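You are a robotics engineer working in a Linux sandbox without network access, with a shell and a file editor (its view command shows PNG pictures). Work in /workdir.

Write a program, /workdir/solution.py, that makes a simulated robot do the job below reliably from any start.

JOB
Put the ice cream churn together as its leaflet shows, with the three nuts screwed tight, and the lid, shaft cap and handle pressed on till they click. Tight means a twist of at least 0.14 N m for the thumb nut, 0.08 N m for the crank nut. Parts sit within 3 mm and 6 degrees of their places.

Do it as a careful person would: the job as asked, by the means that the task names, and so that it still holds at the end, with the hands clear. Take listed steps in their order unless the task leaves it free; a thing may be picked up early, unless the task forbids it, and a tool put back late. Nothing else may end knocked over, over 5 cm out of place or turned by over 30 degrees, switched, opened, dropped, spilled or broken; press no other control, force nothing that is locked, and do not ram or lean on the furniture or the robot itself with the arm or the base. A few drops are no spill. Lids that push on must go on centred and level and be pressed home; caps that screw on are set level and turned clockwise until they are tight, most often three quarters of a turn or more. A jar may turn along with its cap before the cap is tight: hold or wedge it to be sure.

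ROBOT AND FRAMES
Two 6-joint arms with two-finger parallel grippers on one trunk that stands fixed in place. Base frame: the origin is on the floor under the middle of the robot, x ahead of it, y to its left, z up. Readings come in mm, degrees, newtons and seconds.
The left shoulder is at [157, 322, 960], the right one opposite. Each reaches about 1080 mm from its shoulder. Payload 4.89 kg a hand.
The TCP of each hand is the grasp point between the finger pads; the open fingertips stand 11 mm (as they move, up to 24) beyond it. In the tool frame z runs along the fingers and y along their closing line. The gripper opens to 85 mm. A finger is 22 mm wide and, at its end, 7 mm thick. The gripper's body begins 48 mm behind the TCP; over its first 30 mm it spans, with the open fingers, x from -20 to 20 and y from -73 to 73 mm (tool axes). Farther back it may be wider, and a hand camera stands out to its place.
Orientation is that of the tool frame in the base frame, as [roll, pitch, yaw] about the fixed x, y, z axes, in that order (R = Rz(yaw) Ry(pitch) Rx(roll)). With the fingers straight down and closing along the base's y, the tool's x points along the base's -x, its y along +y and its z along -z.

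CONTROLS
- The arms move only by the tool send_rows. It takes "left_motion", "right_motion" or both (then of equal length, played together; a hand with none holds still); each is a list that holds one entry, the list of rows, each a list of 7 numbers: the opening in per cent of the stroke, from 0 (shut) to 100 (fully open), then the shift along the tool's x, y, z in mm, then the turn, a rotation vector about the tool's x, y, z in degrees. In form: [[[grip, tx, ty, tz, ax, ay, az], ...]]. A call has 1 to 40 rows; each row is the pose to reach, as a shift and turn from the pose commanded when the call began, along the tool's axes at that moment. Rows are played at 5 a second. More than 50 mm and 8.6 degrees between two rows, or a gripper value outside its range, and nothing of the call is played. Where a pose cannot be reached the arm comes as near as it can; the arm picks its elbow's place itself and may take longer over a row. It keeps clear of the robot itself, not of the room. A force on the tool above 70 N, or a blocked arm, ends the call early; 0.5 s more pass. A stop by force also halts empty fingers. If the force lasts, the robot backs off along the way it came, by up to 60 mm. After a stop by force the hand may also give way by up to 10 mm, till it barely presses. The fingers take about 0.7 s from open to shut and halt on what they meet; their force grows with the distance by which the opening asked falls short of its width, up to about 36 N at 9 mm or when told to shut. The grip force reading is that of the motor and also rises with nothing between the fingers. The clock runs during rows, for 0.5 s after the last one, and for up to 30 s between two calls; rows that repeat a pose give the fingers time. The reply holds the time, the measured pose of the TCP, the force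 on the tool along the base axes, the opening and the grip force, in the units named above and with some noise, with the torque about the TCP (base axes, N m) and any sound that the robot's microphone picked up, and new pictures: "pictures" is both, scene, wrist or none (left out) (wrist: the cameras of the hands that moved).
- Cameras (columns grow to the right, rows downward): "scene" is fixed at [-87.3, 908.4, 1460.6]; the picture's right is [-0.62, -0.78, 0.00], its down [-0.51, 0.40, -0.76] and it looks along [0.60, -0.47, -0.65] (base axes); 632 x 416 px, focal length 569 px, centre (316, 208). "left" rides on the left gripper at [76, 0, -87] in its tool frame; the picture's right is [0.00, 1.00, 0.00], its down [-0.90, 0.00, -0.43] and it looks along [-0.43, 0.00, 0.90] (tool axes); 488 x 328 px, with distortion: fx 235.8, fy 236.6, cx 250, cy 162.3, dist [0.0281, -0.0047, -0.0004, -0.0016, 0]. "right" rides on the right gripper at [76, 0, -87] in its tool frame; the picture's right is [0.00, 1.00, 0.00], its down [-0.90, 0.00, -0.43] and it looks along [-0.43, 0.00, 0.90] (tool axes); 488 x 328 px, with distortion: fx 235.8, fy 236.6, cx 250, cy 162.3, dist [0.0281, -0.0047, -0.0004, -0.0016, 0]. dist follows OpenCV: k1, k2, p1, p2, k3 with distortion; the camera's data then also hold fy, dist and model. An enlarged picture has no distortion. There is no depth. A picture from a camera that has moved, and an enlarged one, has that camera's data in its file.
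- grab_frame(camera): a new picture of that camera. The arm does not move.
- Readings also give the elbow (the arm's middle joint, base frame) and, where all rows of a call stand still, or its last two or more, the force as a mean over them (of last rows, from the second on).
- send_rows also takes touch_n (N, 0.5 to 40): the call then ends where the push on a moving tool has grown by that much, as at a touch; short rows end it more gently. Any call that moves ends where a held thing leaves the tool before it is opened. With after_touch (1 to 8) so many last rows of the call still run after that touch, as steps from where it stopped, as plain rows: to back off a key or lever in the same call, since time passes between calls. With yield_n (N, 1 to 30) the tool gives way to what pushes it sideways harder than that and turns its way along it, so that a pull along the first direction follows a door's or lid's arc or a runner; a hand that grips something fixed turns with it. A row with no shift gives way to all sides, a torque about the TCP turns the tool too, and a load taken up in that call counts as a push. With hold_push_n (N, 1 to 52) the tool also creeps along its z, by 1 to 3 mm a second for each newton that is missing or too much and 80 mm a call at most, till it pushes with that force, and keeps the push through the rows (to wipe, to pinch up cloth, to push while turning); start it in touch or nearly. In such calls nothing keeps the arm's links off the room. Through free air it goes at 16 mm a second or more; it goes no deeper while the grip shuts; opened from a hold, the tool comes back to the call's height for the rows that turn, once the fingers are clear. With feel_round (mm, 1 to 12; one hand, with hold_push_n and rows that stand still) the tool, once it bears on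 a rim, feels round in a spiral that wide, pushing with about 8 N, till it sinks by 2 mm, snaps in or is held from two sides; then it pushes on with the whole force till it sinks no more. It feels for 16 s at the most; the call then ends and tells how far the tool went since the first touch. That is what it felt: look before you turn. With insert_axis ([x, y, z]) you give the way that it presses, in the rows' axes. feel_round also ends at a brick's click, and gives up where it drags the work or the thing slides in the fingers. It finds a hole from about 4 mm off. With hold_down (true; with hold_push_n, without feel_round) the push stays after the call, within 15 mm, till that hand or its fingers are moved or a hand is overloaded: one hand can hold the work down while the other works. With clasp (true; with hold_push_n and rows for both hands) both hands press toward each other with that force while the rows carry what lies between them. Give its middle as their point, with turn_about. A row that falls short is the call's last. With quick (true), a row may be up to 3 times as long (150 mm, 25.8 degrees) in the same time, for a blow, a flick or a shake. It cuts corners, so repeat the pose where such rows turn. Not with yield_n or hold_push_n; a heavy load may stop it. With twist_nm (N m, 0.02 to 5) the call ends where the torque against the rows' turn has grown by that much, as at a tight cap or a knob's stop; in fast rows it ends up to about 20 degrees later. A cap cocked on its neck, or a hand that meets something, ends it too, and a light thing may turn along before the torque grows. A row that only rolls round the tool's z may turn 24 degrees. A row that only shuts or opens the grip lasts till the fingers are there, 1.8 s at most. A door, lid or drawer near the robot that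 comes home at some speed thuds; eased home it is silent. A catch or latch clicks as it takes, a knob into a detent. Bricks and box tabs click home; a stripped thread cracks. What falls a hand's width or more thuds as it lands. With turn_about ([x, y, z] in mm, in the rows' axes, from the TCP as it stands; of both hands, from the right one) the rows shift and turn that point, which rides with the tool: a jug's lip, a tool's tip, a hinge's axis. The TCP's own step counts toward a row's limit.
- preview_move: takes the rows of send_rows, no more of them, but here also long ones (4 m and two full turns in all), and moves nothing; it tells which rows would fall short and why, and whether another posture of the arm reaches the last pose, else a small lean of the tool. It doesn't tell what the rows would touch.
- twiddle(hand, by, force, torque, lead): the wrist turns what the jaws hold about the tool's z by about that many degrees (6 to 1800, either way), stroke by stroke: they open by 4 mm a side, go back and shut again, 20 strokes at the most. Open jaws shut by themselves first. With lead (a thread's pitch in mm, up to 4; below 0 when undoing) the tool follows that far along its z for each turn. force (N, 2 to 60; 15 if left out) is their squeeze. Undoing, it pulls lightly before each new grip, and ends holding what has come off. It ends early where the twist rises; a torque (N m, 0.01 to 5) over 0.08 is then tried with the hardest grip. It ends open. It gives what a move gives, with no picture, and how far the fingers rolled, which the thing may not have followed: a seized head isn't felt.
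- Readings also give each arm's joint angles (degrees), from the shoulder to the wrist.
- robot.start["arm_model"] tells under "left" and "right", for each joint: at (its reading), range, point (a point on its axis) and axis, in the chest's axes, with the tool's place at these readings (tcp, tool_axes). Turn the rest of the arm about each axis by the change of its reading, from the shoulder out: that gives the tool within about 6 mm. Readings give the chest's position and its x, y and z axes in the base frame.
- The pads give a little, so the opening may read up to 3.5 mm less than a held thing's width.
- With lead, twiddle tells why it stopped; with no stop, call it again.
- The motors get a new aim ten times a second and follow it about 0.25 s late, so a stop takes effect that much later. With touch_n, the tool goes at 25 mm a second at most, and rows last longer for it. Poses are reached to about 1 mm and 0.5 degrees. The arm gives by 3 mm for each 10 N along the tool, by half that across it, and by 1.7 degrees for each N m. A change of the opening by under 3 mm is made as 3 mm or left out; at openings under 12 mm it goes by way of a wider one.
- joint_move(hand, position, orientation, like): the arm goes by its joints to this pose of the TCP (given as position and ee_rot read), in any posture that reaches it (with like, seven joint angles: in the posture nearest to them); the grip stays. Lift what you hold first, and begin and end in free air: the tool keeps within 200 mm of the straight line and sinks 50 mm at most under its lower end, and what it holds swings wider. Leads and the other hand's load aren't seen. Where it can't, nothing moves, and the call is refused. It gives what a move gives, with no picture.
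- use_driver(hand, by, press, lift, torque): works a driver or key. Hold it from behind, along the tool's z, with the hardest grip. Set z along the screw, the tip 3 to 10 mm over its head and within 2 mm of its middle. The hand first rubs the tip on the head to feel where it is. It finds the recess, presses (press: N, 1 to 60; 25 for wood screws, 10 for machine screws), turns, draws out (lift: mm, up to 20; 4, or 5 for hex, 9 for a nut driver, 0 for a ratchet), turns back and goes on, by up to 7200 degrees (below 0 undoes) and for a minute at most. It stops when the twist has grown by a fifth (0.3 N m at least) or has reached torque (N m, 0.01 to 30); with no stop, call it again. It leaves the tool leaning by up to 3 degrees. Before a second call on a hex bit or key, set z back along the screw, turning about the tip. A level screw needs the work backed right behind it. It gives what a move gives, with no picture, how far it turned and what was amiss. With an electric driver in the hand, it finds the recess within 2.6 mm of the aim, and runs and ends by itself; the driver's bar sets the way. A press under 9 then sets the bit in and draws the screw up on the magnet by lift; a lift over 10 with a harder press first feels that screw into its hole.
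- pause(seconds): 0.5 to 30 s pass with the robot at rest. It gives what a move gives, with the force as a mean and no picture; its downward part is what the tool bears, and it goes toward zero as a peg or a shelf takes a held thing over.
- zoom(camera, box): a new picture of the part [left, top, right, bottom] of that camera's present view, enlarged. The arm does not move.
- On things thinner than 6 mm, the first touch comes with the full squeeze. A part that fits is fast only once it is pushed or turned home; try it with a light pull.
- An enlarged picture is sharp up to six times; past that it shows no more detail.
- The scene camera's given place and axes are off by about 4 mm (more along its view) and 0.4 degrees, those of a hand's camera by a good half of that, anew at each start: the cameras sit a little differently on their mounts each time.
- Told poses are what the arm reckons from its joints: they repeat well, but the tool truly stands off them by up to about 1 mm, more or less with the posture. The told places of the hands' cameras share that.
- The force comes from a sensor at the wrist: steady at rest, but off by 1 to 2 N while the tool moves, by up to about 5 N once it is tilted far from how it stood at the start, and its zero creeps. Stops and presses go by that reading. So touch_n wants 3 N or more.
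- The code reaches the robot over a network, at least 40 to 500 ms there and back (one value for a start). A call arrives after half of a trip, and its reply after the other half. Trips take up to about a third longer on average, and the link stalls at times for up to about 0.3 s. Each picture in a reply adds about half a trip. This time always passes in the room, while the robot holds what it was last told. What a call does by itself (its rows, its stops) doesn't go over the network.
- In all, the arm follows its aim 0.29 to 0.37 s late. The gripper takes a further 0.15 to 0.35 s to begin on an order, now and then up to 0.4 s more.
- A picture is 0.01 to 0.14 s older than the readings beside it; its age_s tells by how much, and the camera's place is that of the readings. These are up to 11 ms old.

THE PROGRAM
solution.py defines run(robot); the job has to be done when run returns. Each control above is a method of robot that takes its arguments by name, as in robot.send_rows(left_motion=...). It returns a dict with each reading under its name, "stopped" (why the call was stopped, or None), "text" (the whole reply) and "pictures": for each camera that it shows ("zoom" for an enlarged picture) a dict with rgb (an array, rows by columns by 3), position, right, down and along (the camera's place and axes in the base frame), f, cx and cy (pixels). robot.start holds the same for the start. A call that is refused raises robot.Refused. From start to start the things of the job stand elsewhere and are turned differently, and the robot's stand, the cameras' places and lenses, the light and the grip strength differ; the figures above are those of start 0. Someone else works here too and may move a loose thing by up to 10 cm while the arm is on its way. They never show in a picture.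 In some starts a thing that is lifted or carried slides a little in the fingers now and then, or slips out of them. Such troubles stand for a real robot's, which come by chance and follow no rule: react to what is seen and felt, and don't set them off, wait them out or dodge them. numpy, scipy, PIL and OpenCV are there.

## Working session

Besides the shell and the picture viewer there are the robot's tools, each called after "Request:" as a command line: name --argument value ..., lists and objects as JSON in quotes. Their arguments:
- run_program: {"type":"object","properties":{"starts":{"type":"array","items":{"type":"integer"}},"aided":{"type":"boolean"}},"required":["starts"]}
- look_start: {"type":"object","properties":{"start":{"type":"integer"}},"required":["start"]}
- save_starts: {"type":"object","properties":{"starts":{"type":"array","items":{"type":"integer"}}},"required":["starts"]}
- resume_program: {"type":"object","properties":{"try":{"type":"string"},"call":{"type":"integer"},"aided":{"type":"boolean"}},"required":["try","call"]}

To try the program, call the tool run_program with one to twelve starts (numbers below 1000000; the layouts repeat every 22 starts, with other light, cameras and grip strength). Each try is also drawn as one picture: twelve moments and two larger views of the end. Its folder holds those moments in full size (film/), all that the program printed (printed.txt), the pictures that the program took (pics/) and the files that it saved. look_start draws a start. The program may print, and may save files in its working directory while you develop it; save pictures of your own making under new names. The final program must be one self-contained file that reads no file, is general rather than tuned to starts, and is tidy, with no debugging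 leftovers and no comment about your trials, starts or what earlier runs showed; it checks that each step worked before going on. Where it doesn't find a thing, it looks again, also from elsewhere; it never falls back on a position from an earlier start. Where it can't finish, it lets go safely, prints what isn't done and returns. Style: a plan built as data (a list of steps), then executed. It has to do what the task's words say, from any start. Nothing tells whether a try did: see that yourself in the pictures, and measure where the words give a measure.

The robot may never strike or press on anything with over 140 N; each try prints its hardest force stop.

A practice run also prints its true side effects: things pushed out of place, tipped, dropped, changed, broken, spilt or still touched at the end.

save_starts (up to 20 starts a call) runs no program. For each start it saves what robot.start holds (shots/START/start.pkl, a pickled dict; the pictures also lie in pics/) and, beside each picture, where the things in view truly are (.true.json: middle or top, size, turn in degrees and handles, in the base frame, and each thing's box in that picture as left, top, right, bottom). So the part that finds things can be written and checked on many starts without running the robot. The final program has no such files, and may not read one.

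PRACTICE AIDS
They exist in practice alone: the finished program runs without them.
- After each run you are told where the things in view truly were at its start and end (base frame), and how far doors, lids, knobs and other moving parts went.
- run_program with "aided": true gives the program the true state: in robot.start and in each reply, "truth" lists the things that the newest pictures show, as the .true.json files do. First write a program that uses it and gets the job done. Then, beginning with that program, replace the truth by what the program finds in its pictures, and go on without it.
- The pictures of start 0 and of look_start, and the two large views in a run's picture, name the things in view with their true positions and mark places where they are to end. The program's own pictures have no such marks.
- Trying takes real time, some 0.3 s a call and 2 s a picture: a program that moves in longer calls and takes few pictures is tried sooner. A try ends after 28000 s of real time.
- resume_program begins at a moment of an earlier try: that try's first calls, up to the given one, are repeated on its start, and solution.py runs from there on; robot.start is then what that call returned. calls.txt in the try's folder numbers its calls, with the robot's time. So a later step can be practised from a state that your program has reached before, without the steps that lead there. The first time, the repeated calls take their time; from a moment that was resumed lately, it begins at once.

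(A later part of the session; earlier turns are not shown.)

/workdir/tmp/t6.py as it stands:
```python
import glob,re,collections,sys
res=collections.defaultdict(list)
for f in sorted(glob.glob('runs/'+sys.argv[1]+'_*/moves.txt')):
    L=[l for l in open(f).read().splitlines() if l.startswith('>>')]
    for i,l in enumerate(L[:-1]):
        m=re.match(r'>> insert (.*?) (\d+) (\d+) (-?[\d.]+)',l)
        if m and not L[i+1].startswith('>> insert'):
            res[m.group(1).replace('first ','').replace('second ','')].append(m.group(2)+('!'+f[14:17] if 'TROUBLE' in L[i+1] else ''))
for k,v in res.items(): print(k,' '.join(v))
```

```bash
cd /workdir; cat dev/parts.py dev/find.py
```

```text
# ---------------------------------------------------------------- the parts

def tub_shape():
    posts = [solid for x in (-76, 76)
             for solid in lathe((88, 7.9), (138, 7.9), (138, 3.9), (158.5, 3.9), (160, 2.9), at=(x, 0))]
    lugs = [block(60, 84, 9, 72.5, 88, yaw) for yaw in (0, 180)]
    return Shape([Solid(0, 99.8, 57.6, 62.8), Solid(12, 99.8, 50.8, 54.8, hollow=True), Solid(12, 21.5, 42.2),
                  Solid(12, 21.5, 38.5, hollow=True), *posts, *lugs], 180)


def dasher_shape():
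    bars = ((26.1, 31.7, 0, 88), (4, 26.1, 1, 8), (4, 26.1, 40.6, 48), (4, 26.1, 80.6, 88))
    return Shape([Solid(0, 132, 5.05), Solid(132, 147.6, 8.6, outline=hexagon()),
                  Solid(147.6, 149.2, 8.6, 6.2, outline=hexagon()),
                  *[block(x0, x1, 2.05, z0, z1, yaw) for yaw in (0, 120, 240) for x0, x1, z0, z1 in bars]], 120)


def bridge_shape():
    holes = [Solid(0, 9.4, r, at=(x, 0), hollow=True) for x, r in ((-76, 4.5), (0, 5.5), (76, 4.5))]
    pin = lathe((9.4, 4.45), (50.1, 4.45), (50.1, 2.75), (58.1, 2.75), (59.5, 1.9), at=(35, 0))
    return Shape([block(-89, 89, 17.05, 0, 9.4), *holes, *pin], 360)


def small_gear_shape():
    return Shape([Solid(0, 9.9, 1, outline=cogs(10, [(9.55, 2.25), (12.65, 1.55), (14.7, 0.7)])),
                  Solid(9.9, 25.9, 9.45), Solid(25.9, 38.3, 15, outline=hexagon()),
                  Solid(38.3, 39.9, 15, 12.45, outline=hexagon()), Solid(0, 39.9, 4.75, hollow=True)], 180)


def crank_shape():
    return Shape([Solid(0, 13.9, 14), block(11.5, 60, 6.9, 0, 8), Solid(0, 13.9, 15.6, outline=hexagon(30), hollow=True),
                  *lathe((0, 9.9), (8.7, 9.9), (8.7, 4), (25.9, 4), (26.8, 3), at=(66, 0))], 360)


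SHAPES = {
    "tub": tub_shape(),
    "canister": Shape([Solid(0, 107.8, 35.9), Solid(4, 107.8, 32.9, hollow=True)]),
    "dasher": dasher_shape(),
    "lid": Shape([*lathe((0, 39.85), (10.6, 39.85), (10.6, 12.9), (22.7, 12.9)), Solid(0, 22.7, 5.6, hollow=True)]),
    "bridge": bridge_shape(),
    "thumb nut": Shape([Solid(0, 13.8, 10.27), Solid(0, 13.8, 4.35, hollow=True)]),
    "large gear": Shape([Solid(0, 9.9, 1, outline=cogs(18, [(19.6, 2.25), (22.45, 1.65), (24.7, 0.7)])),
                         Solid(0, 9.9, 9, outline=hexagon(30), hollow=True)], 60),
    "shaft cap": Shape(lathe((0, 9.96), (10.6, 9.96), (13.75, 7.03))),
    "small gear": small_gear_shape(),
    "crank": crank_shape(),
    "crank nut": Shape(lathe((0, 10.93), (10.9, 10.93), (15.9, 5.92))),
    "handle": Shape([*lathe((0, 9.95), (19.9, 13), (29.9, 13), (36.8, 7.92)), Solid(0, 18, 4.2, hollow=True)]),
}

# The rims of the countersinks by which the undersides of these parts differ from their tops.
COUNTERSINKS = {"thumb nut": Shape([Solid(0, 0.01, 4.95)]), "large gear": Shape([Solid(0, 0.01, 10.6, outline=hexagon(30))], 60)}
# A gear's hexagon, which tells apart the turns at which its teeth look alike, and the degrees from tooth to tooth.
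HEXAGONS = {"large gear": (Shape([Solid(9.89, 9.9, 9, outline=hexagon(30))], 60), 20),
            "small gear": (Shape(SHAPES["small gear"].solids[2:4], 60), 36)}
BRIDGED_TUB = Shape([*SHAPES["tub"].solids, block(-89, 89, 17.05, 138, 147.4)], 180)

# Tint against the table's (see hues), and the range of brightness against the surroundings.
STEEL = (-0.11, -0.01)
LOOKS = {
    "tub": ((-0.44, -0.26), (-3, 1)), "bridge": ((-1.0, -0.01), (-3, 1)), "lid": ((0.33, 0.5), (-3, 1)),
    "large gear": ((-0.29, -0.7), (-1, 1)), "small gear": ((0.49, -0.4), (-3, 1)), "handle": ((-0.35, -0.31), (-1, 1)),
    "thumb nut": ((-0.27, -0.46), (-3, 1)), "canister": (STEEL, (-3, 1)), "dasher": (STEEL, (-0.5, 2)),
    "shaft cap": ((-0.09, 0.035), (-3, -0.3)), "crank": (STEEL, (-0.6, 2)), "crank nut": (STEEL, (-0.35, 2)),
}

# The ways that a part can rest on the table, the usual one first, as (tilt, turn about its own axis).
RESTS = {
    "tub": [(0, 0)], "canister": [(0, 0), (90, 0), (180, 0)], "dasher": [(0, 0), (90, 180), (90, 0)],
    "lid": [(0, 0), (180, 0)], "bridge": [(0, 0), (90, 90), (90, -90), (107, 90), (107, -90)],
    "thumb nut": [(0, 0), (90, 0)], "large gear": [(0, 0), (90, 10)], "shaft cap": [(0, 0), (90, 0), (180, 0)],
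    "small gear": [(0, 0), (102, 18), (102, 90), (180, 0)], "crank": [(0, 0), (169, 0), (98, 90), (98, -90)],
    "crank nut": [(0, 0), (90, 0), (180, 0), (135, 0)], "handle": [(81.3, 0), (0, 0), (180, 0)],
}


ALL_ROUND = tuple(range(0, 360, 15))


class Grip(NamedTuple):
    """Where the fingers close on a part."""
    height: float  # of the middle of the contact, over the part's foot
    depth: float  # how far the fingertips pass that middle
    width: float
    lines: tuple = ALL_ROUND  # the bearings of the closing line in the part's frame
    along: float = 0.0  # from the part's axis, along its x
    aside: float = 0.0  # from the part's axis, along the closing line
    shy: float = 0.0  # across the closing line, away from the part's x


# The first grip of a part serves to mount it, the others to move it or to set it upright.
GRIPS = {
    "tub": [Grip(92, 8, 8, (60, 90, 120, 240, 270, 300), aside=58.5), *[Grip(108, 5, 15.8, along=x) for x in (-76, 76)]],
    "canister": [Grip(99, 9, 71.8), Grip(54, 9, 71.8), Grip(9, 9, 71.8)],
    "dasher": [Grip(122, 10, 10), Grip(108, 6, 10)],
    "lid": [Grip(18, 5.5, 25.8), Grip(5.3, 4, 79.7)],
    "bridge": [Grip(6, 4, 34, (90, 270)), Grip(36, 5, 8.9, along=35)],
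    "thumb nut": [Grip(10, 3.5, 20.5), Grip(7, 5, 20.5)],
    "large gear": [Grip(6, 4, 48.7, tuple(range(10, 360, 20)))],
    "shaft cap": [Grip(7, 4.5, 19.9)],
    "small gear": [Grip(32, 5, 15, tuple(range(30, 360, 60))), Grip(22, 5, 18.9), Grip(27, 4, 18.9)],
    "crank": [Grip(8, 5.5, 26, (60, 120, 240, 300), shy=5), Grip(4.4, 3, 13.8, (90, 270), 32), Grip(20, 4, 8, along=66)],
    "crank nut": [Grip(7, 4, 21.9)],
    "handle": [Grip(25, 8, 26)],
}


class Part:
    """One thing of the kit: its model and what is known of its place."""

    def __init__(self, name):
        self.name, self.kind = name, name.replace("first ", "").replace("second ", "")
        self.shape, self.grips, (self.tint, self.shade) = SHAPES[self.kind], GRIPS[self.kind], LOOKS[self.kind]
        self.grip = self.grips[0]
        self.rests = [self.resting(turn("y", tilt) @ turn("z", spin)) for tilt, spin in RESTS[self.kind]]
        self.pose, self.mounted = None, False
        self.astray = True  # whether it has to be looked for
        self.upset = False  # whether it has fallen or been left lying, so that it may have to be turned over

    def resting(self, R):
        """The pose with these axes that stands on the origin, centred."""
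        corners = self.shape.corners @ R.T
        middle = (corners.min(0) + corners.max(0)) / 2
        return Pose([-middle[0], -middle[1], -corners[:, 2].min()], R)

    @property
    def middle(self):
        return self.pose(self.shape.centre)

    @property
    def on_table(self):
        return self.pose(self.shape.corners)[:, 2].min() < TABLE_Z + 5

# ---------------------------------------------------------------- finding things

TABLE_Z = 740.0
TABLE = Shape([block(-300, 300, 380, 0, 18)], 180)
TABLE_TOP = Shape([block(-300, 300, 380, 0, 0.1)], 180)
LEAFLET = Shape([block(0, 3, 210, 0, 304), block(-0.5, 0, 200, 10, 99), block(-0.5, 0, 200, 99, 188)], 360)
LEAFLET_ON_TABLE = Pose([90, 0, 0], turn("y", 30))
STAND = Shape([block(0, 200, 214, 0, 2)], 360)  # the plate behind the leaflet's foot


def plain_view(picture, mount=None):
    """A View of any picture, with the lens's distortion taken out."""
    if "dist" in picture:
        lens = np.array([[picture["f"], 0, picture["cx"] - 0.5], [0, picture["fy"], picture["cy"] - 0.5], [0, 0, 1]])
        ideal = lens.copy()
        ideal[1, 1] = picture["f"]
        picture = dict(picture, rgb=cv2.undistort(np.asarray(picture["rgb"]), lens, np.array(picture["dist"]), None, ideal))
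    return View(picture, mount)


def hues(tone):
    """Green over red, blue over green and brightness, all as logarithms."""
    return tone[..., 1] - tone[..., 0], tone[..., 2] - tone[..., 1], tone.mean(-1)


def find_table(views):
    """The table top's pose: its middle, with x pointing away from the robot."""
    step = 8.0
    x, y = np.meshgrid(np.arange(-200, 1700, step), np.arange(-1200, 1500, step), indexing="ij")
    grid = np.stack([x, y, np.full_like(x, TABLE_Z)], -1)
    votes = np.zeros(x.shape, np.float32)
    for view in views:
        pixels = view.project(grid)
        green, blue, light = hues(view.sample(view.tone, pixels))
        top = (green > 0.03) & (green - blue > 0.07) & (green < 0.42) & (blue < 0.09) & (light > 4.4)
        wood = (green < -0.17) & (blue < -0.2) & (light > 4.0)
        votes += view.within(pixels) * (top - 0.7 * wood)
    best = (-np.inf, None)
    middle = ((votes.shape[1] - 1) / 2, (votes.shape[0] - 1) / 2)
    for yaw in np.arange(-90, 90, 1.5):
        spin = cv2.getRotationMatrix2D(middle, -yaw, 1.0)
        sums = cv2.boxFilter(cv2.warpAffine(votes, spin, votes.shape[::-1]), -1, (95, 75))
        if sums.max() > best[0]:
            row, column = np.unravel_index(sums.argmax(), sums.shape)
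            column, row = cv2.invertAffineTransform(spin) @ [column, row, 1]
            best = (sums.max(), upright([x[0, 0] + row * step, y[0, 0] + column * step, TABLE_Z], yaw))
    return best[1]


def table_hue(views, table):
    """The hues of the bare table top."""
    front = table(np.array([[(x, y, 0.0) for x in range(-280, 60, 12)] for y in range(-360, 361, 12)]))
    found = [np.stack(hues(view.sample(view.tone, pixels)), -1)[view.within(pixels)]
             for view in views for pixels in [view.project(front)]]
    return np.median(np.vstack(found), 0)


def likeness(view, tint, hue):
    """For each pixel, from 0 to 1, how well it has this tint against the table's hue."""
    if tint not in view.maps:
        green, blue, _ = hues(view.tone)
        green, blue, strength = green - hue[0], blue - hue[1], np.hypot(*tint)
        share = (green * tint[0] + blue * tint[1]) / strength ** 2
        aside = (green * tint[1] - blue * tint[0]) / strength
        near = np.exp(-0.5 * (aside / (0.03 + 0.12 * strength * np.abs(share))) ** 2)
        view.maps[tint] = (np.interp(share, (0.3, 0.65, 1.7, 2.4), (0, 1, 1, 0)) * near).astype(np.float32)
    return view.maps[tint]


def hidden_by(view, things):
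    """A mask of the pixels that the things or the view's blockers cover."""
    mask = np.zeros((view.height, view.width), np.uint8)
    for shape, pose in (*view.blockers, *things):
        mask |= view.cover(shape, pose)
    return cv2.dilate(mask, np.ones((5, 5), np.uint8))


def hidden_from(eye, point, things):
    return any(shape.hides(pose.inv()(point[None]), pose.inv()(eye))[0] for shape, pose in things)


def best_views(views, point, others, count):
    """The views that show the point, the sharpest first, from different places where there is a choice."""
    ranked = []
    for view in views:
        if view.within(view.project(point), 12) and not hidden_from(view.camera.p, point, (*view.blockers, *others)):
            ranked.append((view.scale(point) * (1.5 - 0.5 * view.within(view.project(point), 50)), view))
    ranked = [view for _, view in sorted(ranked, key=lambda pair: pair[0])]
    twins = [sum(np.linalg.norm(view.camera.p - other.camera.p) < 20 for other in ranked[:k])
             for k, view in enumerate(ranked)]
    return [ranked[k] for k in np.argsort(twins, kind="stable")[:count]]


def colour_match(part, pose, views, hue, others):
    """How well the part's tint fills its outline in the views and stays inside it, from 0 to 1."""
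    inner, outer, shades = [], [], []
    for view in views:
        cover, free = view.cover(part.shape, pose), hidden_by(view, others) == 0
        band = 2 * int(np.clip(5 / view.scale(pose.p), 3, 20)) + 1
        inside = (cover > 0) & free
        around = (cv2.dilate(cover, np.ones((band, band), np.uint8)) > cv2.dilate(cover, np.ones((3, 3)))) & free
        if inside.sum() > 20 and around.sum() > 20:
            like, light = likeness(view, part.tint, hue), view.tone.mean(-1)
            inner.append(like[inside].mean())
            outer.append(like[around].mean())
            shades.append(light[inside].mean() - np.median(light[around]))
    if not inner:
        return 0.0
    fitting = part.shade[0] < np.mean(shades) < part.shade[1]
    return float(np.clip(1.5 * (np.mean(inner) - np.mean(outer)), 0, 1)) * (1.0 if fitting else 0.5)


def candidates(part, rest, views, table, hue, others, count):
    """Places on the table where the views show a spot of the part's tint."""
    corners, step = rest(part.shape.corners), 3.0
    extent = np.ptp(corners, axis=0)
    x, y = np.meshgrid(np.arange(-305, 305, step), np.arange(-385, 385, step), indexing="ij")
    grid = table(np.stack([x, y, np.full_like(x, min(corners[:, 2].min() + 0.5 * extent[2], corners[:, 2].mean()))], -1))
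    votes, seen = np.zeros(x.shape, np.float32), np.full(x.shape, 0.7, np.float32)
    for view in views:
        top = cv2.erode(view.cover(TABLE_TOP, table), np.ones((5, 5), np.uint8))
        pixels, free = view.project(grid), (top > hidden_by(view, others)).astype(np.float32)
        usable = view.within(pixels) * view.sample(free, pixels)
        votes += usable * view.sample(likeness(view, part.tint, hue), pixels)
        seen += usable
    blur = 0.3 * np.sqrt(extent[0] * extent[1]) / step
    votes = cv2.GaussianBlur(votes / seen, (0, 0), blur) - 0.8 * cv2.GaussianBlur(votes / seen, (0, 0), 3 * blur)
    places, least = [], max(0.04, 0.25 * votes.max())
    while len(places) < count and votes.max() > least:
        peak = np.unravel_index(votes.argmax(), votes.shape)
        places.append(table([x[peak], y[peak], 0]))
        votes[np.hypot(x - x[peak], y - y[peak]) < 8 + 0.5 * extent[:2].max()] = 0
    return places


def outlines(part, views, table, others, count):
    """Places on the table where the views show the edges of a round part that stands upright."""
    found = []
    for place in (table([x, y, 0]) for x in range(-260, 261, 65) for y in range(-330, 331, 66)):
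        seen = best_views(views, place + UP * part.shape.height, others, 2)
        found += [search(part.shape, [upright(place)], seen, disc_of(48, 4), 6)] if seen else []
    return [pose.p for pose, _ in sorted(found, key=lambda pair: -pair[1])[:count]]


def places_of(part, rest, views, table, hue, others, count):
    """Where the part may rest so. The canister mirrors the table, and upright it shows little of its own tint."""
    if part.kind == "canister" and rest is part.rests[0]:
        return outlines(part, views, table, others, count)
    return candidates(part, rest, views, table, hue, others, count)


def confidence(part, pose, quality, views, hue, others):
    """From 0 to 1, how well edges and tint agree with a pose; the canister's edges may speak alone."""
    return max(np.sqrt(quality * colour_match(part, pose, views, hue, others)), (quality - 0.1) * (part.kind == "canister"))


def turns_of(part, rest, step):
    """The yaws to try for a part that rests this way, so that its far end moves by about step mm."""
    period = part.shape.period if abs(rest.R[2, 2]) > 0.999 else 360
    reach = np.linalg.norm(rest(part.shape.corners)[:, :2], axis=1).max()
    return np.linspace(0, period, max(1, int(np.radians(period) * reach / step + 0.5)), endpoint=False)


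def examine(part, rest, place, views, hue, others, riders=(), shape=None):
    """The part's best pose near a place on the table, and a score from 0 to 1. riders: things in the part's frame."""
    shape = shape or part.shape
    views = best_views(views, place + UP * rest(shape.centre)[2], others, 3)
    if not views:
        return None, 0.0
    step = float(np.clip(shape.size / 14, 2, 5))
    poses = [upright(place, yaw) @ rest for yaw in turns_of(part, rest, 2 * step)]
    pose, _ = search(shape, poses, views[:2], disc_of(6 + min(0.6 * shape.size, 36), step), 1.5 * step)
    others = others + [(rider, pose @ seat) for rider, seat in riders]
    pose, quality = fit(shape, pose, views, (9, 9, 2, 0.01, 0.01, 9 if len(poses) > 1 else 0.01), others, (5, 3))
    return pose, confidence(part, pose, quality, views, hue, others)


def find_part(part, shape, views, table, hue, others, riders):
    """The likeliest pose in the views of a part in its usual rest, and its score. riders: what is mounted on it."""
    best, seats = (None, 0.0), [(rider, part.pose.inv() @ rider.pose) for rider in riders]
    beacons = [(rider, seat) for rider, seat in seats if rider.kind in ("lid", "bridge")]
    riders = [(rider.shape, seat) for rider, seat in seats if rider.kind != "bridge"]
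    for beacon, seat in (*beacons, (part, part.rests[0])):
        for place in places_of(beacon, seat, views, table, hue, others, 6 if beacon is part else 1):
            best = max(best, examine(part, part.rests[0], place, views, hue, others, riders, shape), key=lambda found: found[1])
            if best[1] > 0.8:
                return best
    return best


def guesses(part, views, table, hue, others):
    """Poses of the part on the table, resting in any of its ways, the likeliest first."""
    found = [examine(part, rest, place, views, hue, others)
             for rest in part.rests for place in places_of(part, rest, views, table, hue, others, 4)]
    return [pose for pose, score in sorted(found, key=lambda pair: -pair[1]) if score > 0.2]


def perches(part, tub, views, hue, others, count):
    """Points in and on the tub where the views show the part's tint."""
    step, alike = 4.0, [(shape, pose) for shape, pose in others if shape is part.shape]
    grid = tub(np.stack(np.meshgrid(*[np.arange(-110, 111, step)] * 2, np.arange(14, 220, step)), -1))
    rows, votes, seen = grid.reshape(len(grid), -1, 3), 0.0, 0.7
    for view in views:
        pixels, free = view.project(rows), 1 - hidden_by(view, alike).astype(np.float32)
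        usable = view.within(pixels) * view.sample(free, pixels)
        votes, seen = votes + usable * view.sample(likeness(view, part.tint, hue), pixels), seen + usable
    votes, points = gaussian_filter((votes / seen).reshape(grid.shape[:3]), 0.4 * part.shape.size / step), []
    while len(points) < count and votes.max() > 0.03:
        points.append(grid[np.unravel_index(votes.argmax(), votes.shape)])
        votes[np.linalg.norm(grid - points[-1], axis=-1) < 8 + part.shape.size] = 0
    return points


def all_attitudes(shape, step):
    """Axes for the shape in every direction, about step degrees apart."""
    spins = np.arange(0, shape.period, step * shape.size / np.linalg.norm(shape.corners[:, :2], axis=1).max())
    return [turn("z", yaw) @ turn("y", tilt) @ turn("z", spin) for tilt in np.linspace(0, 180, int(180 / step) + 1)
            for yaw in np.linspace(0, 360, int(360 * np.sin(np.radians(tilt)) / step) + 1, endpoint=False)
            for spin in (spins if len(spins) else [0])]


def attitude(part, middle, views, hue, others):
    """The pose of a part that lies anyhow with its middle near a point, from close views; and its score."""
    shape, fits = part.shape, [(None, 0.0)]
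    step = float(np.clip(shape.size / 12, 1.5, 5))
    flat, disc = disc_of(4 + 0.9 * shape.size, step), disc_of(4 + 0.25 * shape.size, step)
    lying = [upright([*middle[:2], TABLE_Z], yaw) @ rest for rest in part.rests for yaw in turns_of(part, rest, 1.5 * step)
             if abs(TABLE_Z + rest(shape.centre)[2] - middle[2]) < 6 + 0.5 * shape.size]
    leaning = (Pose(middle - R @ shape.centre, R) for R in all_attitudes(shape, 18))
    for poses, shifts in ((lying, flat), (leaning, np.vstack([disc + UP * step * k for k in range(-3, 4)]))):
        found = sorted((search(shape, [pose], views, shifts, 1.5 * step) for pose in poses), key=lambda pair: -pair[1])
        for pose, _ in found[:12]:
            pose, quality = fit(shape, pose, views, (6, 6, 6, 8, 8, 8), others, (12, 8, 5, 3, 2))
            if pose(shape.corners)[:, 2].min() > TABLE_Z - 3:
                fits.append((pose, quality * (0.7 + 0.3 * colour_match(part, pose, views, hue, others))))
        fits.sort(key=lambda pair: -pair[1])
        if fits[0][1] > 0.62:
            break
    best, score = fits[0]
    for rival, rival_score in fits[1:6]:
        if rival_score > 0.8 * score and rival.R[:, 2] @ best.R[:, 2] < 0.8:
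            note("   rival", score, best.R[:, 2], rival_score, rival.R[:, 2], preference(shape, rival, best, views, others))  #DBG
            best = rival if preference(shape, rival, best, views, others) > 0 else best
    return best, score


def confirmed(shape, pose, views, others=()):
    """For each view, the share of the shape's edges that it shows at just this pose."""
    return [fit(shape, pose, [view], (0.15, 0.15, 0.15, 0.01, 0.01, 0.01), others, (2, 2))[1] for view in views]


def right_way_up(part, pose, views):
    """For a part that lies flat, the pose or its reverse, by whether the upper face has the underside's countersink."""
    right, wrong = sorted((pose, pose @ Pose(UP * part.shape.height, turn("x", 180))), key=lambda side: side.tilt)
    note("   countersink", *confirmed(COUNTERSINKS[part.kind], wrong, views))  #DBG
    return wrong if max(confirmed(COUNTERSINKS[part.kind], wrong, views)) > 0.53 else right


def in_phase(part, pose, views, others):
    """A gear's pose, turned on by whole teeth if its hexagon then fits clearly better."""
    shape, pitch = HEXAGONS[part.kind]
    poses = [pose @ Pose(R=turn("z", angle)) for angle in range(0, part.shape.period, pitch)]
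    note("   phase", np.array([np.mean(confirmed(shape, rival, views, others)) for rival in poses]))  #DBG
    return max(poses, key=lambda rival: np.mean(confirmed(shape, rival, views, others)) + 0.1 * (rival is poses[0]))


def in_hand(shape, pose, view):
    """The pose of a held part, which may have slid or turned between the fingers since it was at this one."""
    axes, spin = view.tool.R, 2.0 if shape.period else 0.01

    def slid_from(start, spans):
        return fit(shape, start, [view], (4, 0.3, 4, 0.3, 5, spin), spans=spans, axes=axes)

    firm, quality = fit(shape, pose, [view], (0.3, 0.3, 0.5, 0.3, 0.5, spin), axes=axes)
    slid, slid_quality = slid_from(pose, (20, 12, 6, 4, 2))
    if max(quality, slid_quality) < 0.6:
        shifts, pivot = disc_of(11, 1.0, axes[:, [0, 2]]), Pose(view.tool(UP * 15), axes)
        starts = [search(shape, [pivot @ Pose(R=turn("y", angle)) @ pivot.inv() @ pose], [view], shifts, 1.5)[0]
                  for angle in range(-16, 17, 4)]
        far, far_quality = max((slid_from(start, (8, 6, 4, 2, 2)) for start in starts), key=lambda pair: pair[1])
        if far_quality > max(quality, slid_quality) + 0.06:
            slid, slid_quality = far, far_quality
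    note("hold", *[(round(q, 2), axes.T @ (p.p - pose.p), axes.T @ rotvec(p.R @ pose.R.T)) for p, q in ((firm, quality), (slid, slid_quality))])  #DBG
    shifted = np.linalg.norm(slid(shape.centre) - firm(shape.centre)) > 1.5 or apart(slid, firm)[1] > 2
    return slid if shifted and slid_quality > quality - 0.02 or slid_quality > quality + 0.1 else firm


def find_leaflet(views, near, reach, turning):
    """The leaflet's pose, within reach (mm ahead and aside) and turning (degrees) of another; and its quality."""
    shifts = np.array([(x, y, 0.0) for x in range(-reach[0], reach[0] + 1, 3) for y in range(-reach[1], reach[1] + 1, 3)])
    found = [search(LEAFLET, [swung(near, near.p, angle)], views, shifts @ turn("z", near.yaw).T, 4)
             for angle in np.arange(-turning, turning + 0.1, 0.75)]
    best = [pose for pose, _ in sorted(found, key=lambda pair: -pair[1])[:3]]
    return max((fit(LEAFLET, pose, views, (9, 9, 0.1, 0.01, 0.01, 2)) for pose in best), key=lambda pair: pair[1])
```

```bash
cd /workdir; ls runs | tail -30; cat dev/v.sh dev/c.sh
```

```text
023_start100
023_start101
023_start102
023_start103
024_start10
024_start11
024_start5
024_start8
025_start104
025_start105
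025_start106
025_start107
025_start108
025_start109
025_start110
025_start111
026_start105
026_start107
026_start110
026_start111
027_start105
028_start105
029_start112
029_start113
029_start114
029_start115
029_start116
029_start117
029_start118
029_start119
#!/bin/bash
# v.sh run from to [all] : condensed log
awk "/$2/,/$3/" /workdir/runs/$1/moves.txt | grep -v ' pic ' | { [ -n "$4" ] && cat || grep '^>>'; } | sed -e 's/array(//g; s/stopped in row \([0-9]*\) (left hand): the torque.*one/TWIST\1/; s/stopped in row \([0-9]*\) (left hand): /stop\1 /; s/\.0\([], ]\)/\1/g; s/  */ /g; s/^>> //; s/ 0.00 0.00 / /' | cut -c1-${W:-200}
#!/bin/bash
# c.sh run from to : notes only, inserts folded
W=${W:-140} /workdir/dev/v.sh $1 "$2" "$3" | grep -v '^colour\|^review\|^phase\|^stroke\|^tighten\|^leaflet\|^rival\|^press\|^top\|^countersink' | awk '/^insert/{n++; for(i=1;i<=NF;i++) if($i ~ /^\[/){k=i;break}; if(n<12) printf "%s/%s:%s ", $(k-3),$(k-2),$(k-1); next} {if(n){print ""; n=0}; print}' | sed 's/moved.*//' 
```

```bash
cd /workdir; W=170 dev/c.sh 029_start115 'mount the canister' 'mount the dasher' | cut -c1-170 | head -70
```

```text
===== mount the canister call 27 real 108 cpu 21
shunt canister righting_ways 0.00 71.80 90 -10 10.00 -> 0.00 True 10.00
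measure canister 0.81 [929.7 168.16 739.92] -0.62 0.00 
take canister 70.00 [-0.51 -0. 0.19] -10 
hold canister (0.76, [-0. , 0.25, 0.06]), [0.01, 0.35, 0. ])) (0.75, [0.18, 0.24, 0.09]), [0.01, 0.47, 0. ]))
TROUBLE the canister slipped out of the fingers
scrutinise canister 0.67 3 [877.5 102.43 775.27] 89.79 
shunt canister righting_ways 89.79 71.80 -89.60 80 9.79 -> 28.00 False 52.00
measure canister 0.88 [884.84 153.1 775.4 ] -157.82 89.77 
shunt canister righting_ways 89.77 71.80 -269.60 -90 0.23 -> 90.00 True 0.00
measure canister 0.84 [884.64 154.57 775.83] 102.78 91.04 
take canister 70.30 [ 0.19 -0.03 0.29] -90 
hold canister (0.87, [0.17, 0.04, 0.06]), [-0. , -0.03, -0. ])) (0.85, [ 0.41, 0.01, -0.19]), [-0. , -0.15, -0. ]))
hold canister (0.26, [0.09, 0.02, 0.35]), [-0. , 0.01, -0. ])) (0.75, [-2.07, 0.04, 5.33]), [-0.02, 3.32, -0. ]))
shunt canister righting_ways 90.00 71.80 -89.60 50 40.00 -> 0.00 True 50.00
measure canister 0.84 [ 597.65 -149.13 775.6 ] 77.51 89.95 
take canister 70.00 [0.6 0.19 0.88] 50 
hold canister (0.73, [-0.41, 0.1 , 0.66]), [ 0.14, -0.22, 0. ])) (0.75, [-1.95, 0.12, -0.78]), [ 0.07, -1.59, 0. ]))
hold canister (0.73, [-0.23, -0.08, 0.34]), [-0.03, -0. , -0. ])) (0.73, [-0.15, -0.05, 0.77]), [-0.08, 0.19, -0. ]))
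measure tub 0.87 [773.98 54.93 740.3 ] 52.49 0.00 
measure canister 0.80 [ 543.04 -127.74 740.22] -160.40 0.00 
take canister 70.00 [-0.42 -0.33 0.15] 0 
hold canister (0.77, [ 0.2 , 0.15, -0.2 ]), [ 0.01, 0.18, -0. ])) (0.77, [ 0.38, 0.15, -0.3 ]), [ 0.01, 0.26, -0. ]))
bring 0.86 [-0.38 0.31 -0.01] -0.02 
hold canister (0.66, [ 0.29, 0.17, -0.24]), [-0.14, 0.09, -0. ])) (0.69, [ 0.94, 0.29, -0.42]), [-0.18, 0.39, 0. ]))
0/4:6.56 0/10:6.36 1/4:6.36 1/10:6.36 2/4:6.66 2/10:6.66 3/4:6.36 3/10:6.36 4/4:6.56 4/10:6.46 5/4:6.46 
TROUBLE the canister does not go onto its seat
TROUBLE the canister slipped out of the fingers
scrutinise canister 0.63 3 [ 522.95 -153.33 794.07] 0.10 
measure tub 0.85 [774.1 55.32 740.13] 52.66 0.01 
measure canister 0.84 [ 522.43 -152.92 740.32] -3.07 0.28 
take canister 71.60 [ 0.92 -0.16 0.15] 0 
hold canister (0.74, [ 0.07, 0.1 , -0.31]), [ 0.04, -0.04, -0. ])) (0.74, [ 0.11, 0.1 , -0.38]), [ 0.05, -0.03, -0. ]))
bring 0.86 [-0.39 -0.27 0.07] -0.14 
hold canister (0.87, [ 0.11, -0.11, 0.24]), [ 0.01, 0.01, -0. ])) (0.87, [ 0.16, -0.1 , 0.36]), [ 0.01, 0.06, -0. ]))
0/4:0.56 
measure tub 0.89 [773.64 55.02 739.94] 52.53 0.01 
measure canister 0.85 [773.04 55.06 752.18] 29.91 0.19 
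offset canister 0.85 [-0.6 0.04 0.23] 0.19
===== mount the dasher call 204 real 672 cpu 82
```

```bash
cd /workdir; W=150 dev/c.sh 029_start112 'mount the crank nut' 'end' | grep -v '^measure tub\|^hold' | cut -c1-150 | head -70
```

```text
===== mount the crank nut call 516 real 1767 cpu 223
measure bridge 0.79 [636.76 -73.08 878.27] 129.86 0.17 
measure crank nut 0.55 [ 450.26 -279.14 740.51] -0.00 0.00 
take crank nut 21.70 [ 0.05 0.28 -0.4 ] 0 
bring 0.87 [-0.06 0.07 -0.02] -0.02 
0/4:0.03 
sweep -165 165 6.00
measure crank nut 0.69 [614. -44.87 928.83] 14.70 0.32 
measure crank nut 0.68 [613.87 -44.84 929.12] 14.70 0.32 
measure crank nut 0.55 [613.48 -44.73 930.4 ] 14.70 0.05 
measure crank nut 0.24 [611.8 -44.44 939.09] 14.70 0.05 
offset crank nut 0.69 [-0.06 -0.3 0.37] 0.32
===== mount the handle call 585 real 2161 cpu 243
shunt handle righting_ways 81.30 26 270.00 50 31.30 -> 0.00 True 50.00
measure handle 0.17 [675.28 93.03 749.77] -46.62 80.16 
scrutinise handle 0.70 3 [696.14 80.54 752.71] 81.28 
shunt handle righting_ways 81.28 26 -266.57 -80 1.28 -> 82.00 True 2.00
measure handle 0.51 [709.35 92.68 749.68] -154.28 79.77 
take handle 25.10 [-0.57 -0.06 -0.19] -80 
shunt handle righting_ways 82.00 26 -266.57 -40 42.00 -> 0.00 True 40.00
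measure handle 0.77 [735.61 83.09 749.54] 148.14 81.38 
take handle 25.70 [-0.01 0.09 0.16] -40 
measure crank 0.89 [614. -44.73 913.88] -56.60 2.54 
measure handle 0.83 [718.55 82.9 739.91] -143.43 0.00 
take handle 25.70 [0.08 0.1 0.32] 0 
bring 0.96 [-0.2 0.16 -0.01] -0.27 
0/4:0.12 
measure handle 0.57 [652.27 -99.93 920.05] -165.06 0.93 
measure handle 0.56 [ 652.25 -100.07 920.15] -165.06 0.69 
measure handle 0.28 [650.22 -97.86 927.76] -165.06 0.28 
measure handle 0.19 [650.41 -98.07 937.43] -165.06 0.07 
offset handle 0.57 [ 1.84 -0.12 0.23] 0.93
===== turn the crank to where the leaflet shows it call 672 real 2375 cpu 276
measure crank 0.88 [613.26 -44.97 914.78] 70.27 2.97 
===== end call 685 real 2426 cpu 279
```

```bash
cd /workdir; W=210 dev/v.sh 029_start115 'mount the canister' 'mount the dasher' all | awk '/^bring/{c++} c==1' | cut -c1-210 | awk 'NR<14 || (NR>78 && NR<115)'
```

```text
bring 0.86 [-0.38 0.31 -0.01] -0.02 
hold canister (0.66, [ 0.29, 0.17, -0.24]), [-0.14, 0.09, -0. ])) (0.69, [ 0.94, 0.29, -0.42]), [-0.18, 0.39, 0. ]))
# 104 t 224.6 l 1 p [773.8 54.4 956.7] r 2 e [-0.3 -0.4 0.3] [ 0.1 -0.1 -0.1] F [-0.9 -0.6 -0.8] M [ 0.08 -0.12 0. ] w 0 69.6 
# 105 t 225.7 l 1 p [773.9 54.6 948.7] r 2 e [-0.2 -0.2 -0.7] [-0.3 0.3 -0.1] F [-0.8 0. -0.4] M [-0.02 -0.11 0.01] w 0 69.6 
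# 106 t 227.9 l 6 {'touch_n': 4.0} p [774.2 54.7 940.8] r 2 e [ 0.1 -0.1 0.4] [ 0.1 -0.1 -0.1] F [-1.2 -0.3 -1. ] M [ 0.03 -0.18 0. ] w 0 69.6 
# 107 t 235.4 l 36 {'touch_n': 4} p [774.6 55.3 864. ] r 2 e [ 0.5 0.5 -0. ] [ 0.1 0. -0.1] F [-0.2 -0.4 0.8] M [ 0.05 -0.06 0.01] w 0 69.6 stop34 touch
insert canister 0 4 6.56 [-0.2 -0.4 0.8] 
# 108 t 237.4 l 6 {'touch_n': 10} p [775.1 55.4 863.8] r 2 e [ 1. 0.6 -0. ] [ 0. -0. -0.1] F [-0.7 -0.5 1.2] M [-0.03 -0.16 0.01] w 0 69.6 stop5 touch
insert canister 0 10 6.36 [-0.7 -0.5 1.2] 
# 109 t 238.8 l 2 p [775.6 55.2 865.4] r 2 e [ 0.1 0.4 -0.4] [ 0.1 0. -0.1] F [-1.1 -0.7 -0.9] M [0.1 0. 0. ] w 0 69.6 
# 110 t 240.4 l 6 {'touch_n': 4} p [775.7 55.2 863.8] r 2 e [ 0.2 0.4 -0. ] [ 0. -0. -0.2] F [-1.3 -0.2 0.8] M [ 0.03 -0.13 0.01] w 0 69.6 stop4 touch
insert canister 1 4 6.36 [-1.3 -0.2 0.8] 
# 111 t 242 l 5 {'touch_n': 10} p [775.7 55.3 863.8] r 2 e [ 0.2 0.5 -0. ] [ 0. -0. -0.1] F [-1.2 -0.3 0.8] M [-0.01 -0.16 0.02] w 0 69.6 stop4 touch
insert canister 14 10 6.46 [-1.7 1.2 1.1] 
# 151 t 302.6 l 2 p [776.3 54.4 865.2] r 2 e [-0.4 0.6 -0.6] [ 0.3 0.3 -0.2] F [-2.3 0.8 -1. ] M [ 0.19 0.16 -0.04] w 0 69.6 
# 152 t 304.1 l 6 {'touch_n': 4} p [776.3 54.7 864. ] r 2 e [-0.4 0.9 -0. ] [ 0.1 0. -0.2] F [-1.3 -0.3 0.5] M [ 0.17 0.04 -0.01] w 0 69.6 stop4 touch
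insert canister 15 4 6.56 [-1.3 -0.3 0.5] 
# 153 t 305.8 l 6 {'touch_n': 10} p [776.2 54.7 863.9] r 2 e [-0.5 0.9 0.1] [ 0.1 -0.1 -0.2] F [-0.7 -0.6 1. ] M [ 0.16 0.02 -0.01] w 0 69.6 stop5 touch
insert canister 15 10 6.46 [-0.7 -0.6 1. ] 
TROUBLE the canister does not go onto its seat
# 154 t 307.2 l 2 p [776.5 54.4 877.8] r 2 e [-0.2 0.6 -0. ] [ 0.1 -0.1 -0.1] F [-0.4 -0.2 -1.3] M [ 0.03 -0.05 -0.02] w 0 69.6 
# 155 t 317.5 l 39 {'quick': True} p [ 546.4 -129.3 858.4] r -2 e [ 0.5 -0.3 -0.6] [ 0. -0. 0.1] F [ 0. -0.1 0.4] M [ 0. -0.06 0.03] w 0 5 stop39 the held thing left the tool; the commanded pose is now the meas
# 156 t 318.8 l 0 wait p [ 546.4 -129.2 858.3] r -2 e [ 0.5 -0.2 -0.7] [-0.1 0. 0.1] F [ 0. -0.8 0.5] M [ 0.07 -0.06 0.01] w 0 5 
TROUBLE the canister slipped out of the fingers
# 157 t 320.6 l 2 p [ 546.4 -129.2 858.3] r -2 e [0. 0. 0.] [0. 0. 0.] F [-0.1 -0.6 0.4] M [ 0.07 -0.03 0.01] w 13 12.9 
# 158 t 322.5 l 1 p [ 546.4 -129.2 858.4] r -2 e [0. 0. 0.1] [0. 0. 0.] F [-0.1 -0.7 0.5] M [ 0.1 -0.02 0.01] w 85 85.1 
# 159 t 324.5 l 5 {'quick': True} p [ 462.9 -109.1 1040.3] r 3 e [-0.6 -0.4 -0.3] [ 0. -0.3 -0.2] F [-1. -0.1 0. ] M [ 0.02 -0.15 -0.06] w 85 85.1 
# 164 t 327.4 l 2 {'quick': True} p [ 525.7 -46.1 1041.6] r -16 e [0.1 0.2 1. ] [ 0.1 -0. 0.2] F [-1.9 -0.7 0.3] M [ 0.07 -0.29 -0.04] w 85 85.1 
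leaflet 0.51 0.60 [5.89 2.1 3.4 ] -0.12
review tub 0.89 [774.32 56.57 740.37] 
review bridge 0.93 [615.69 125.89 739.78] 
review large gear 0.92 [741.08 255.15 739.4 ] 
review small gear 0.73 [503.55 12.95 739.07] 
review handle 0.89 [ 654.26 -173.25 747.61] 
review first thumb nut 0.96 [526.38 145.63 739.84] 
review shaft cap 0.85 [579.61 180.89 740.16] 
review crank 0.91 [585.87 -30.33 739.14] 
review crank nut 0.64 [424.1 -24.88 739.52] 
# 169 t 337.4 l 11 {'quick': True} p [ 503.8 -174.9 872.1] r 91 e [-0.3 -0.3 -0.6] [-0.1 0.3 0.2] F [-0.8 0. 0.2] M [-0.01 -0.11 0.03] w 85 85.1 
# 171 t 340.8 l 10 {'quick': True} p [ 505. -130.8 873.2] r -11 e [ 0.1 -0.2 0.5] [-0.2 -0.1 -0.2] F [-1. -0.4 -0.2] M [ 0.05 -0.16 -0.01] w 85 85.1 
# 173 t 344.2 l 10 {'quick': True} p [ 547.9 -138.4 872.2] r -112 e [-0.2 0.6 -0.5] [ 0.3 0.2 -0. ] F [-1.3 1. 0. ] M [-0.15 -0.18 -0.02] w 85 85.1 
rival 0.63 [ 0. -0. 1.] 0.61 [-0. -0. -1.] -0.38
scrutinise canister 0.63 3 [ 522.95 -153.33 794.07] 0.10 
# 175 t 353 l 7 {'quick': True} p [725.6 30.8 920.1] r -131 e [-0.6 0.8 0.8] [-0.2 -0.2 0.1] F [ 0.2 -0.2 1. ] M [0.01 0.03 0. ] w 85 85.1 
# 178 t 355 l 2 {'quick': True} p [774.4 56.2 894.3] r -134 e [ 0.1 -0.4 0. ] [-0. 0.2 0.1] F [-0.7 -0.1 0.4] M [-0.02 -0.1 0. ] w 85 85.1 
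measure tub 0.85 [774.1 55.32 740.13] 52.66 0.01 moved [-0.22 -1.25 -0.25] 0.33 
# 181 t 364.6 l 12 {'quick': True} p [ 566. -201.8 898.8] r -7 e [-0.5 -0. -1.7] [ 0.3 -0.2 -0.2] F [-0.4 0. 0.8] M [-0.02 -0.06 0.01] w 85 85.1 
# 183 t 366.3 l 2 {'quick': True} p [ 522.6 -153.3 900.5] r -7 e [-0.5 0.1 -0.1] [-0.1 -0. 0.3] F [-0.7 -0.1 -0.2] M [ 0. -0.1 0. ] w 85 85.1 
measure canister 0.84 [ 522.43 -152.92 740.32] -3.07 0.28 moved [-0.45 0.35 0.15] 0.00 
```

```bash
cd /workdir; python3 tmp/t6.py '02[5-9]' | cut -c1-220; cat tmp/m1.txt tmp/m2.txt | cut -c1-150
```

```text
canister 0 0 0 0 0 0 0 0 0 0 0 0 0 0 15!115 0 0 0 0 0
dasher 0 0 0 0 0 0 0 0 0 0 0 0 0 0 0 0 0 0 0
lid 0 0 0 0 0 0 0 0 0 0 0 0 0 0 0 0 0 0 0
bridge 0 2 0 2 0 5 1 0 0 0 1 0 0 6 0 1 0 0 0
thumb nut 3 0 2 3 0 0 0 0 0 0 0 0 0 0 0 0 0!110 0 0 0 0 0 0 0 0 0 0 0 0 0 0 0 15!117 0 4 0 0 0
large gear 0 0 0 0 17!109 17!109 17!109 17!109 17!109 17!109 17!109 5 0 0 0 0 0 1 0 0 2 0 6 0
shaft cap 0 2 0 0 0 0 0 0 0 0 4 0 0 0 0 4 0
small gear 0 5 5 0 10 0 0 0 0 0 0 0 2 0 17!118 17!118 6 0
crank 15 0 2 0 17!109 17!109 1 17!111 17!111 17!111 17!111 17!111 17!111 17!111 6 0 0 6 1 4 0 0 0 0
crank nut 0 0 0 0 0 0 0 0 0 0 0 0 0 0
handle 0 0 0 0 0 0 0 0 0 0 0 0 0 0
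0 OK t771 calls353 pics152 carry8211 high1731 rise2321 cpu63 ['first thumb nut/30', 'sw135', 'up1:second thumb nut:0s', 'sw330', 'sw330', 'handle/42']
```

```bash
cd /workdir; cp dev/job.py tmp/job_v8a.py; cat dev/ed.py; sed -n 1,200p dev/mock.py | cut -c1-220
```

```text
import re
def sub(f,a,b):
    f='/workdir/dev/'+f+'.py'; s=open(f).read(); assert s.count(a)==1,(f,s.count(a),a); open(f,'w').write(s.replace(a,b))
def method(f,name,new):
    """replace def name(...) block (top-level or method) by new text"""
    f='/workdir/dev/'+f+'.py'; s=open(f).read()
    m=list(re.finditer(r'^( *)def '+name+r'\(',s,re.M)); assert len(m)==1,(name,len(m)); m=m[0]; ind=len(m.group(1))
    lines=s[m.start():].splitlines(True); n=1
    while n<len(lines) and (not lines[n].strip() or len(lines[n])-len(lines[n].lstrip())>ind): n+=1
    while not lines[n-1].strip(): n-=1
    open(f,'w').write(s[:m.start()]+new.lstrip('\n')+''.join(lines[n:]))
"""dry run of the plan with perfect vision: python3 dev/mock.py starts..."""
import sys
exec(open('/workdir/dev/tools.py').read())
VERB='v' in sys.argv
def note(*a):
    if VERB: print('>>',*map(_f_,a))
def log(*a): pass
def show(*a): pass
def colour_match(*a): return 1.0
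def fit(shape,pose,*a,**k): return pose,.9
def right_way_up(part,pose,views): return pose
class V:
    def __init__(s): s.blockers=[]; s.tool=Pose()
class Robot:
    class Refused(Exception): pass
    def __init__(s,n):
        s.start=pickle.load(open(f'/workdir/shots/{n}/start.pkl','rb')); s.t=0; s.calls=0; s.pics=0
        s.pose={h:Pose(s.start[h+'_position'],turn('xyz',s.start[h+'_ee_rot'])) for h in('left','right')}
        s.open=85.; s.floor=-1; s.between=0; s.twist=None; s.mz=0; s.text=''; s.fz=0; s.travel=0; s.high=0; s.rise=0
    def reply(s,stopped=None):
        r={'stopped':stopped,'text':s.text,'time_s':s.t}
        for h,p in s.pose.items():
            r.update({h+'_position':p.p,h+'_ee_rot':Rotation.from_matrix(p.R).as_euler('xyz',degrees=True),h+'_opening':s.open,h+'_ft_force':[0,0,s.fz],h+'_moment':[0,0,s.mz]})
        return r
    def pause(s,seconds): s.t+=seconds+.3; s.calls+=1; return s.reply()
    def send_rows(s,left_motion=None,right_motion=None,quick=False,touch_n=None,twist_nm=None,**k):
        h='left' if left_motion else 'right'; rows=(left_motion or right_motion)[0]; base=s.pose[h]; last=base; s.calls+=1; s.t+=.8
        assert 0<len(rows)<=40
        ps=[base@Pose(r[1:4],from_rotvec(r[4:])) for r in rows]
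        for a,b in zip([base]+ps,ps):
            d,an=apart(a,b); rv=rotvec(a.R.T@b.R); m=3 if quick else 1
            lim=8.6*m if np.hypot(*rv[:2])>.05 or d>.5 else max(24,8.6*m)
            assert d<=50*m and an<=lim,('row too long',d,an,quick)
        for r,p in zip(rows,ps):
            d,_=apart(last,p); s.t+=max(.2,d/25 if touch_n else 0)
            if h=='left':
                if s.f.arm.spare(p)<-3: print('   out of reach',s.f.arm.spare(p),p.p,s.label)
                if s.f.held: s.travel+=d; s.high+=np.linalg.norm(level(p.p-last.p))*((p@s.f.hold).p[2]>TABLE_Z+80); s.rise+=max(0,p.p[2]-last.p[2])
                s.open=max(r[0]*.85,s.between)
                if touch_n and p.p[2]<s.floor:
                    s.pose[h]=Pose([*p.p[:2],s.floor],p.R); return s.reply('touch row\'s line')
                if not touch_n and p.p[2]<s.floor-8: s.text='heard: snap'
                if s.twist is not None and r[0]==0:
                    s.twist-=max(0,-wrap(p.yaw-last.yaw))
                    if s.twist<0:
                        s.mz=.3 if not twist_nm else 0
                        if twist_nm: s.pose[h]=p; return s.reply('twist')
            s.pose[h]=last=p
        r=s.reply(); s.text=''; return r
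class Mock(Fitter):
    def measure(s,part,*a,**k): return part.pose,.9
    def check_hold(s): s.arm.robot.pics+=1
    def hunt(s,part): raise RuntimeError('hunt '+part.name)
    def close_on(s,part,g):
        r=s.arm.robot; r.between=g.width-1; tool=g.tool; s.log.append(part.name+(f'/{180-(part.pose@tool).tilt:.0f}' if (part.pose@tool).tilt<179 else '')+('*' if g.width!=part.grip.width else ''))
        super().close_on(part,g)
        if part is s.tub: r.between=0; s.log.append('DRAG from %s'%s.tub.pose.p.round())
    def let_go(s,slack): super().let_go(slack); s.arm.robot.between=0; s.arm.robot.floor=-1
    def set_down(s,place): s.arm.robot.floor=(place@s.hold.inv()).p[2]; super().set_down(place)
    def insert(s,step,seat):
        s.arm.robot.floor=(seat@s.hold.inv()).p[2]+step.stand; super().insert(step,seat); s.parts[step.part].pose=seat.shifted(UP*step.stand)
    def press(s,step,part):
        s.arm.robot.floor=s.top_of(part)[2]+fingertip(12); super().press(step,part); s.arm.robot.floor=-1
    def screw(s,step,part):
        r=s.arm.robot; r.between=part.grip.width; r.twist=step.stand/step.pitch*360; super().screw(step,part); r.twist=None; r.between=0; r.mz=0
    def way_up(s,h):
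        t=time.process_time(); w=super().way_up(h); t=time.process_time()-t
        if len(w)<2 or t>8: s.log.append(f'up{len(w)}:{s.held.name}:{t:.0f}s')
        return w
    def sweep(s,*a): w=super().sweep(*a); s.log.append(f'sw{w[1]-w[0]}'); return w
    def take_stock(s,*a): raise RuntimeError('trouble')
    def offset(s,step,part):
        part.pose=Pose(s.seats(step)[0].p,part.pose.R); return super().offset(step,part)
def look(s,points): s.robot.pics+=1; return V()
Arm.look=look
def setup(n):
    r=Robot(n); f=Mock(r); r.f=f; f.log=[]; r.label=''
    L=pickle.load(open('/workdir/tmp/leaf.pkl','rb'))[n%22]; f.table=Pose(*L[:2]); f.leaflet=Pose(*L[2:])
    seen={}
    for c in('scene','left','right'):
        d=json.load(open(f'/workdir/shots/{n}/pics/000_{c}.true.json'))
        for t in d['things']: seen[t['name'],tuple(t['centre'])]=t
    for t in seen.values():
        name,pose=truth_pose(t)
        if name=='thumb nut': name='second thumb nut' if f.parts['first thumb nut'].pose else 'first thumb nut'
        if name in f.parts: f.parts[name].pose,f.parts[name].astray=pose,False
    for p in f.parts.values():
        if p.pose is None:
            p.pose=f.table@upright([0,0,0]); p.pose=upright(f.spots(p,f.table.p,.02)[3])@p.rests[0]; p.astray=False; f.log.append('(no '+p.name+')')
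    f.arm.play(f.arm.line(f.arm.aim,f.raised(Pose(f.table([-200,0,300]),tool_axes(f.table.yaw)),180)))
    return r,f
def dry(n,prep=None):
    r,f=setup(n); t=time.process_time()
    if prep: prep(f)
    try:
        for step in STEPS: r.label=step.part; f.mount(step)
        r.label='turn'; f.turn_crank(CRANK_BEARING,3); res='OK'
    except (Trouble,RuntimeError) as e: res='FAIL '+r.label+': '+str(e)
    print(n,res,f't{r.t:.0f} calls{r.calls} pics{r.pics} carry{r.travel:.0f} high{r.high:.0f} rise{r.rise:.0f} cpu{time.process_time()-t:.0f}',[x for x in f.log if x not in f.parts],f.tub.pose.p[:2].round(),flush=True)
    return f
if sys.argv[0].endswith('mock.py'):
    for n in sys.argv[1:]:
        if n.isdigit(): dry(int(n))
```

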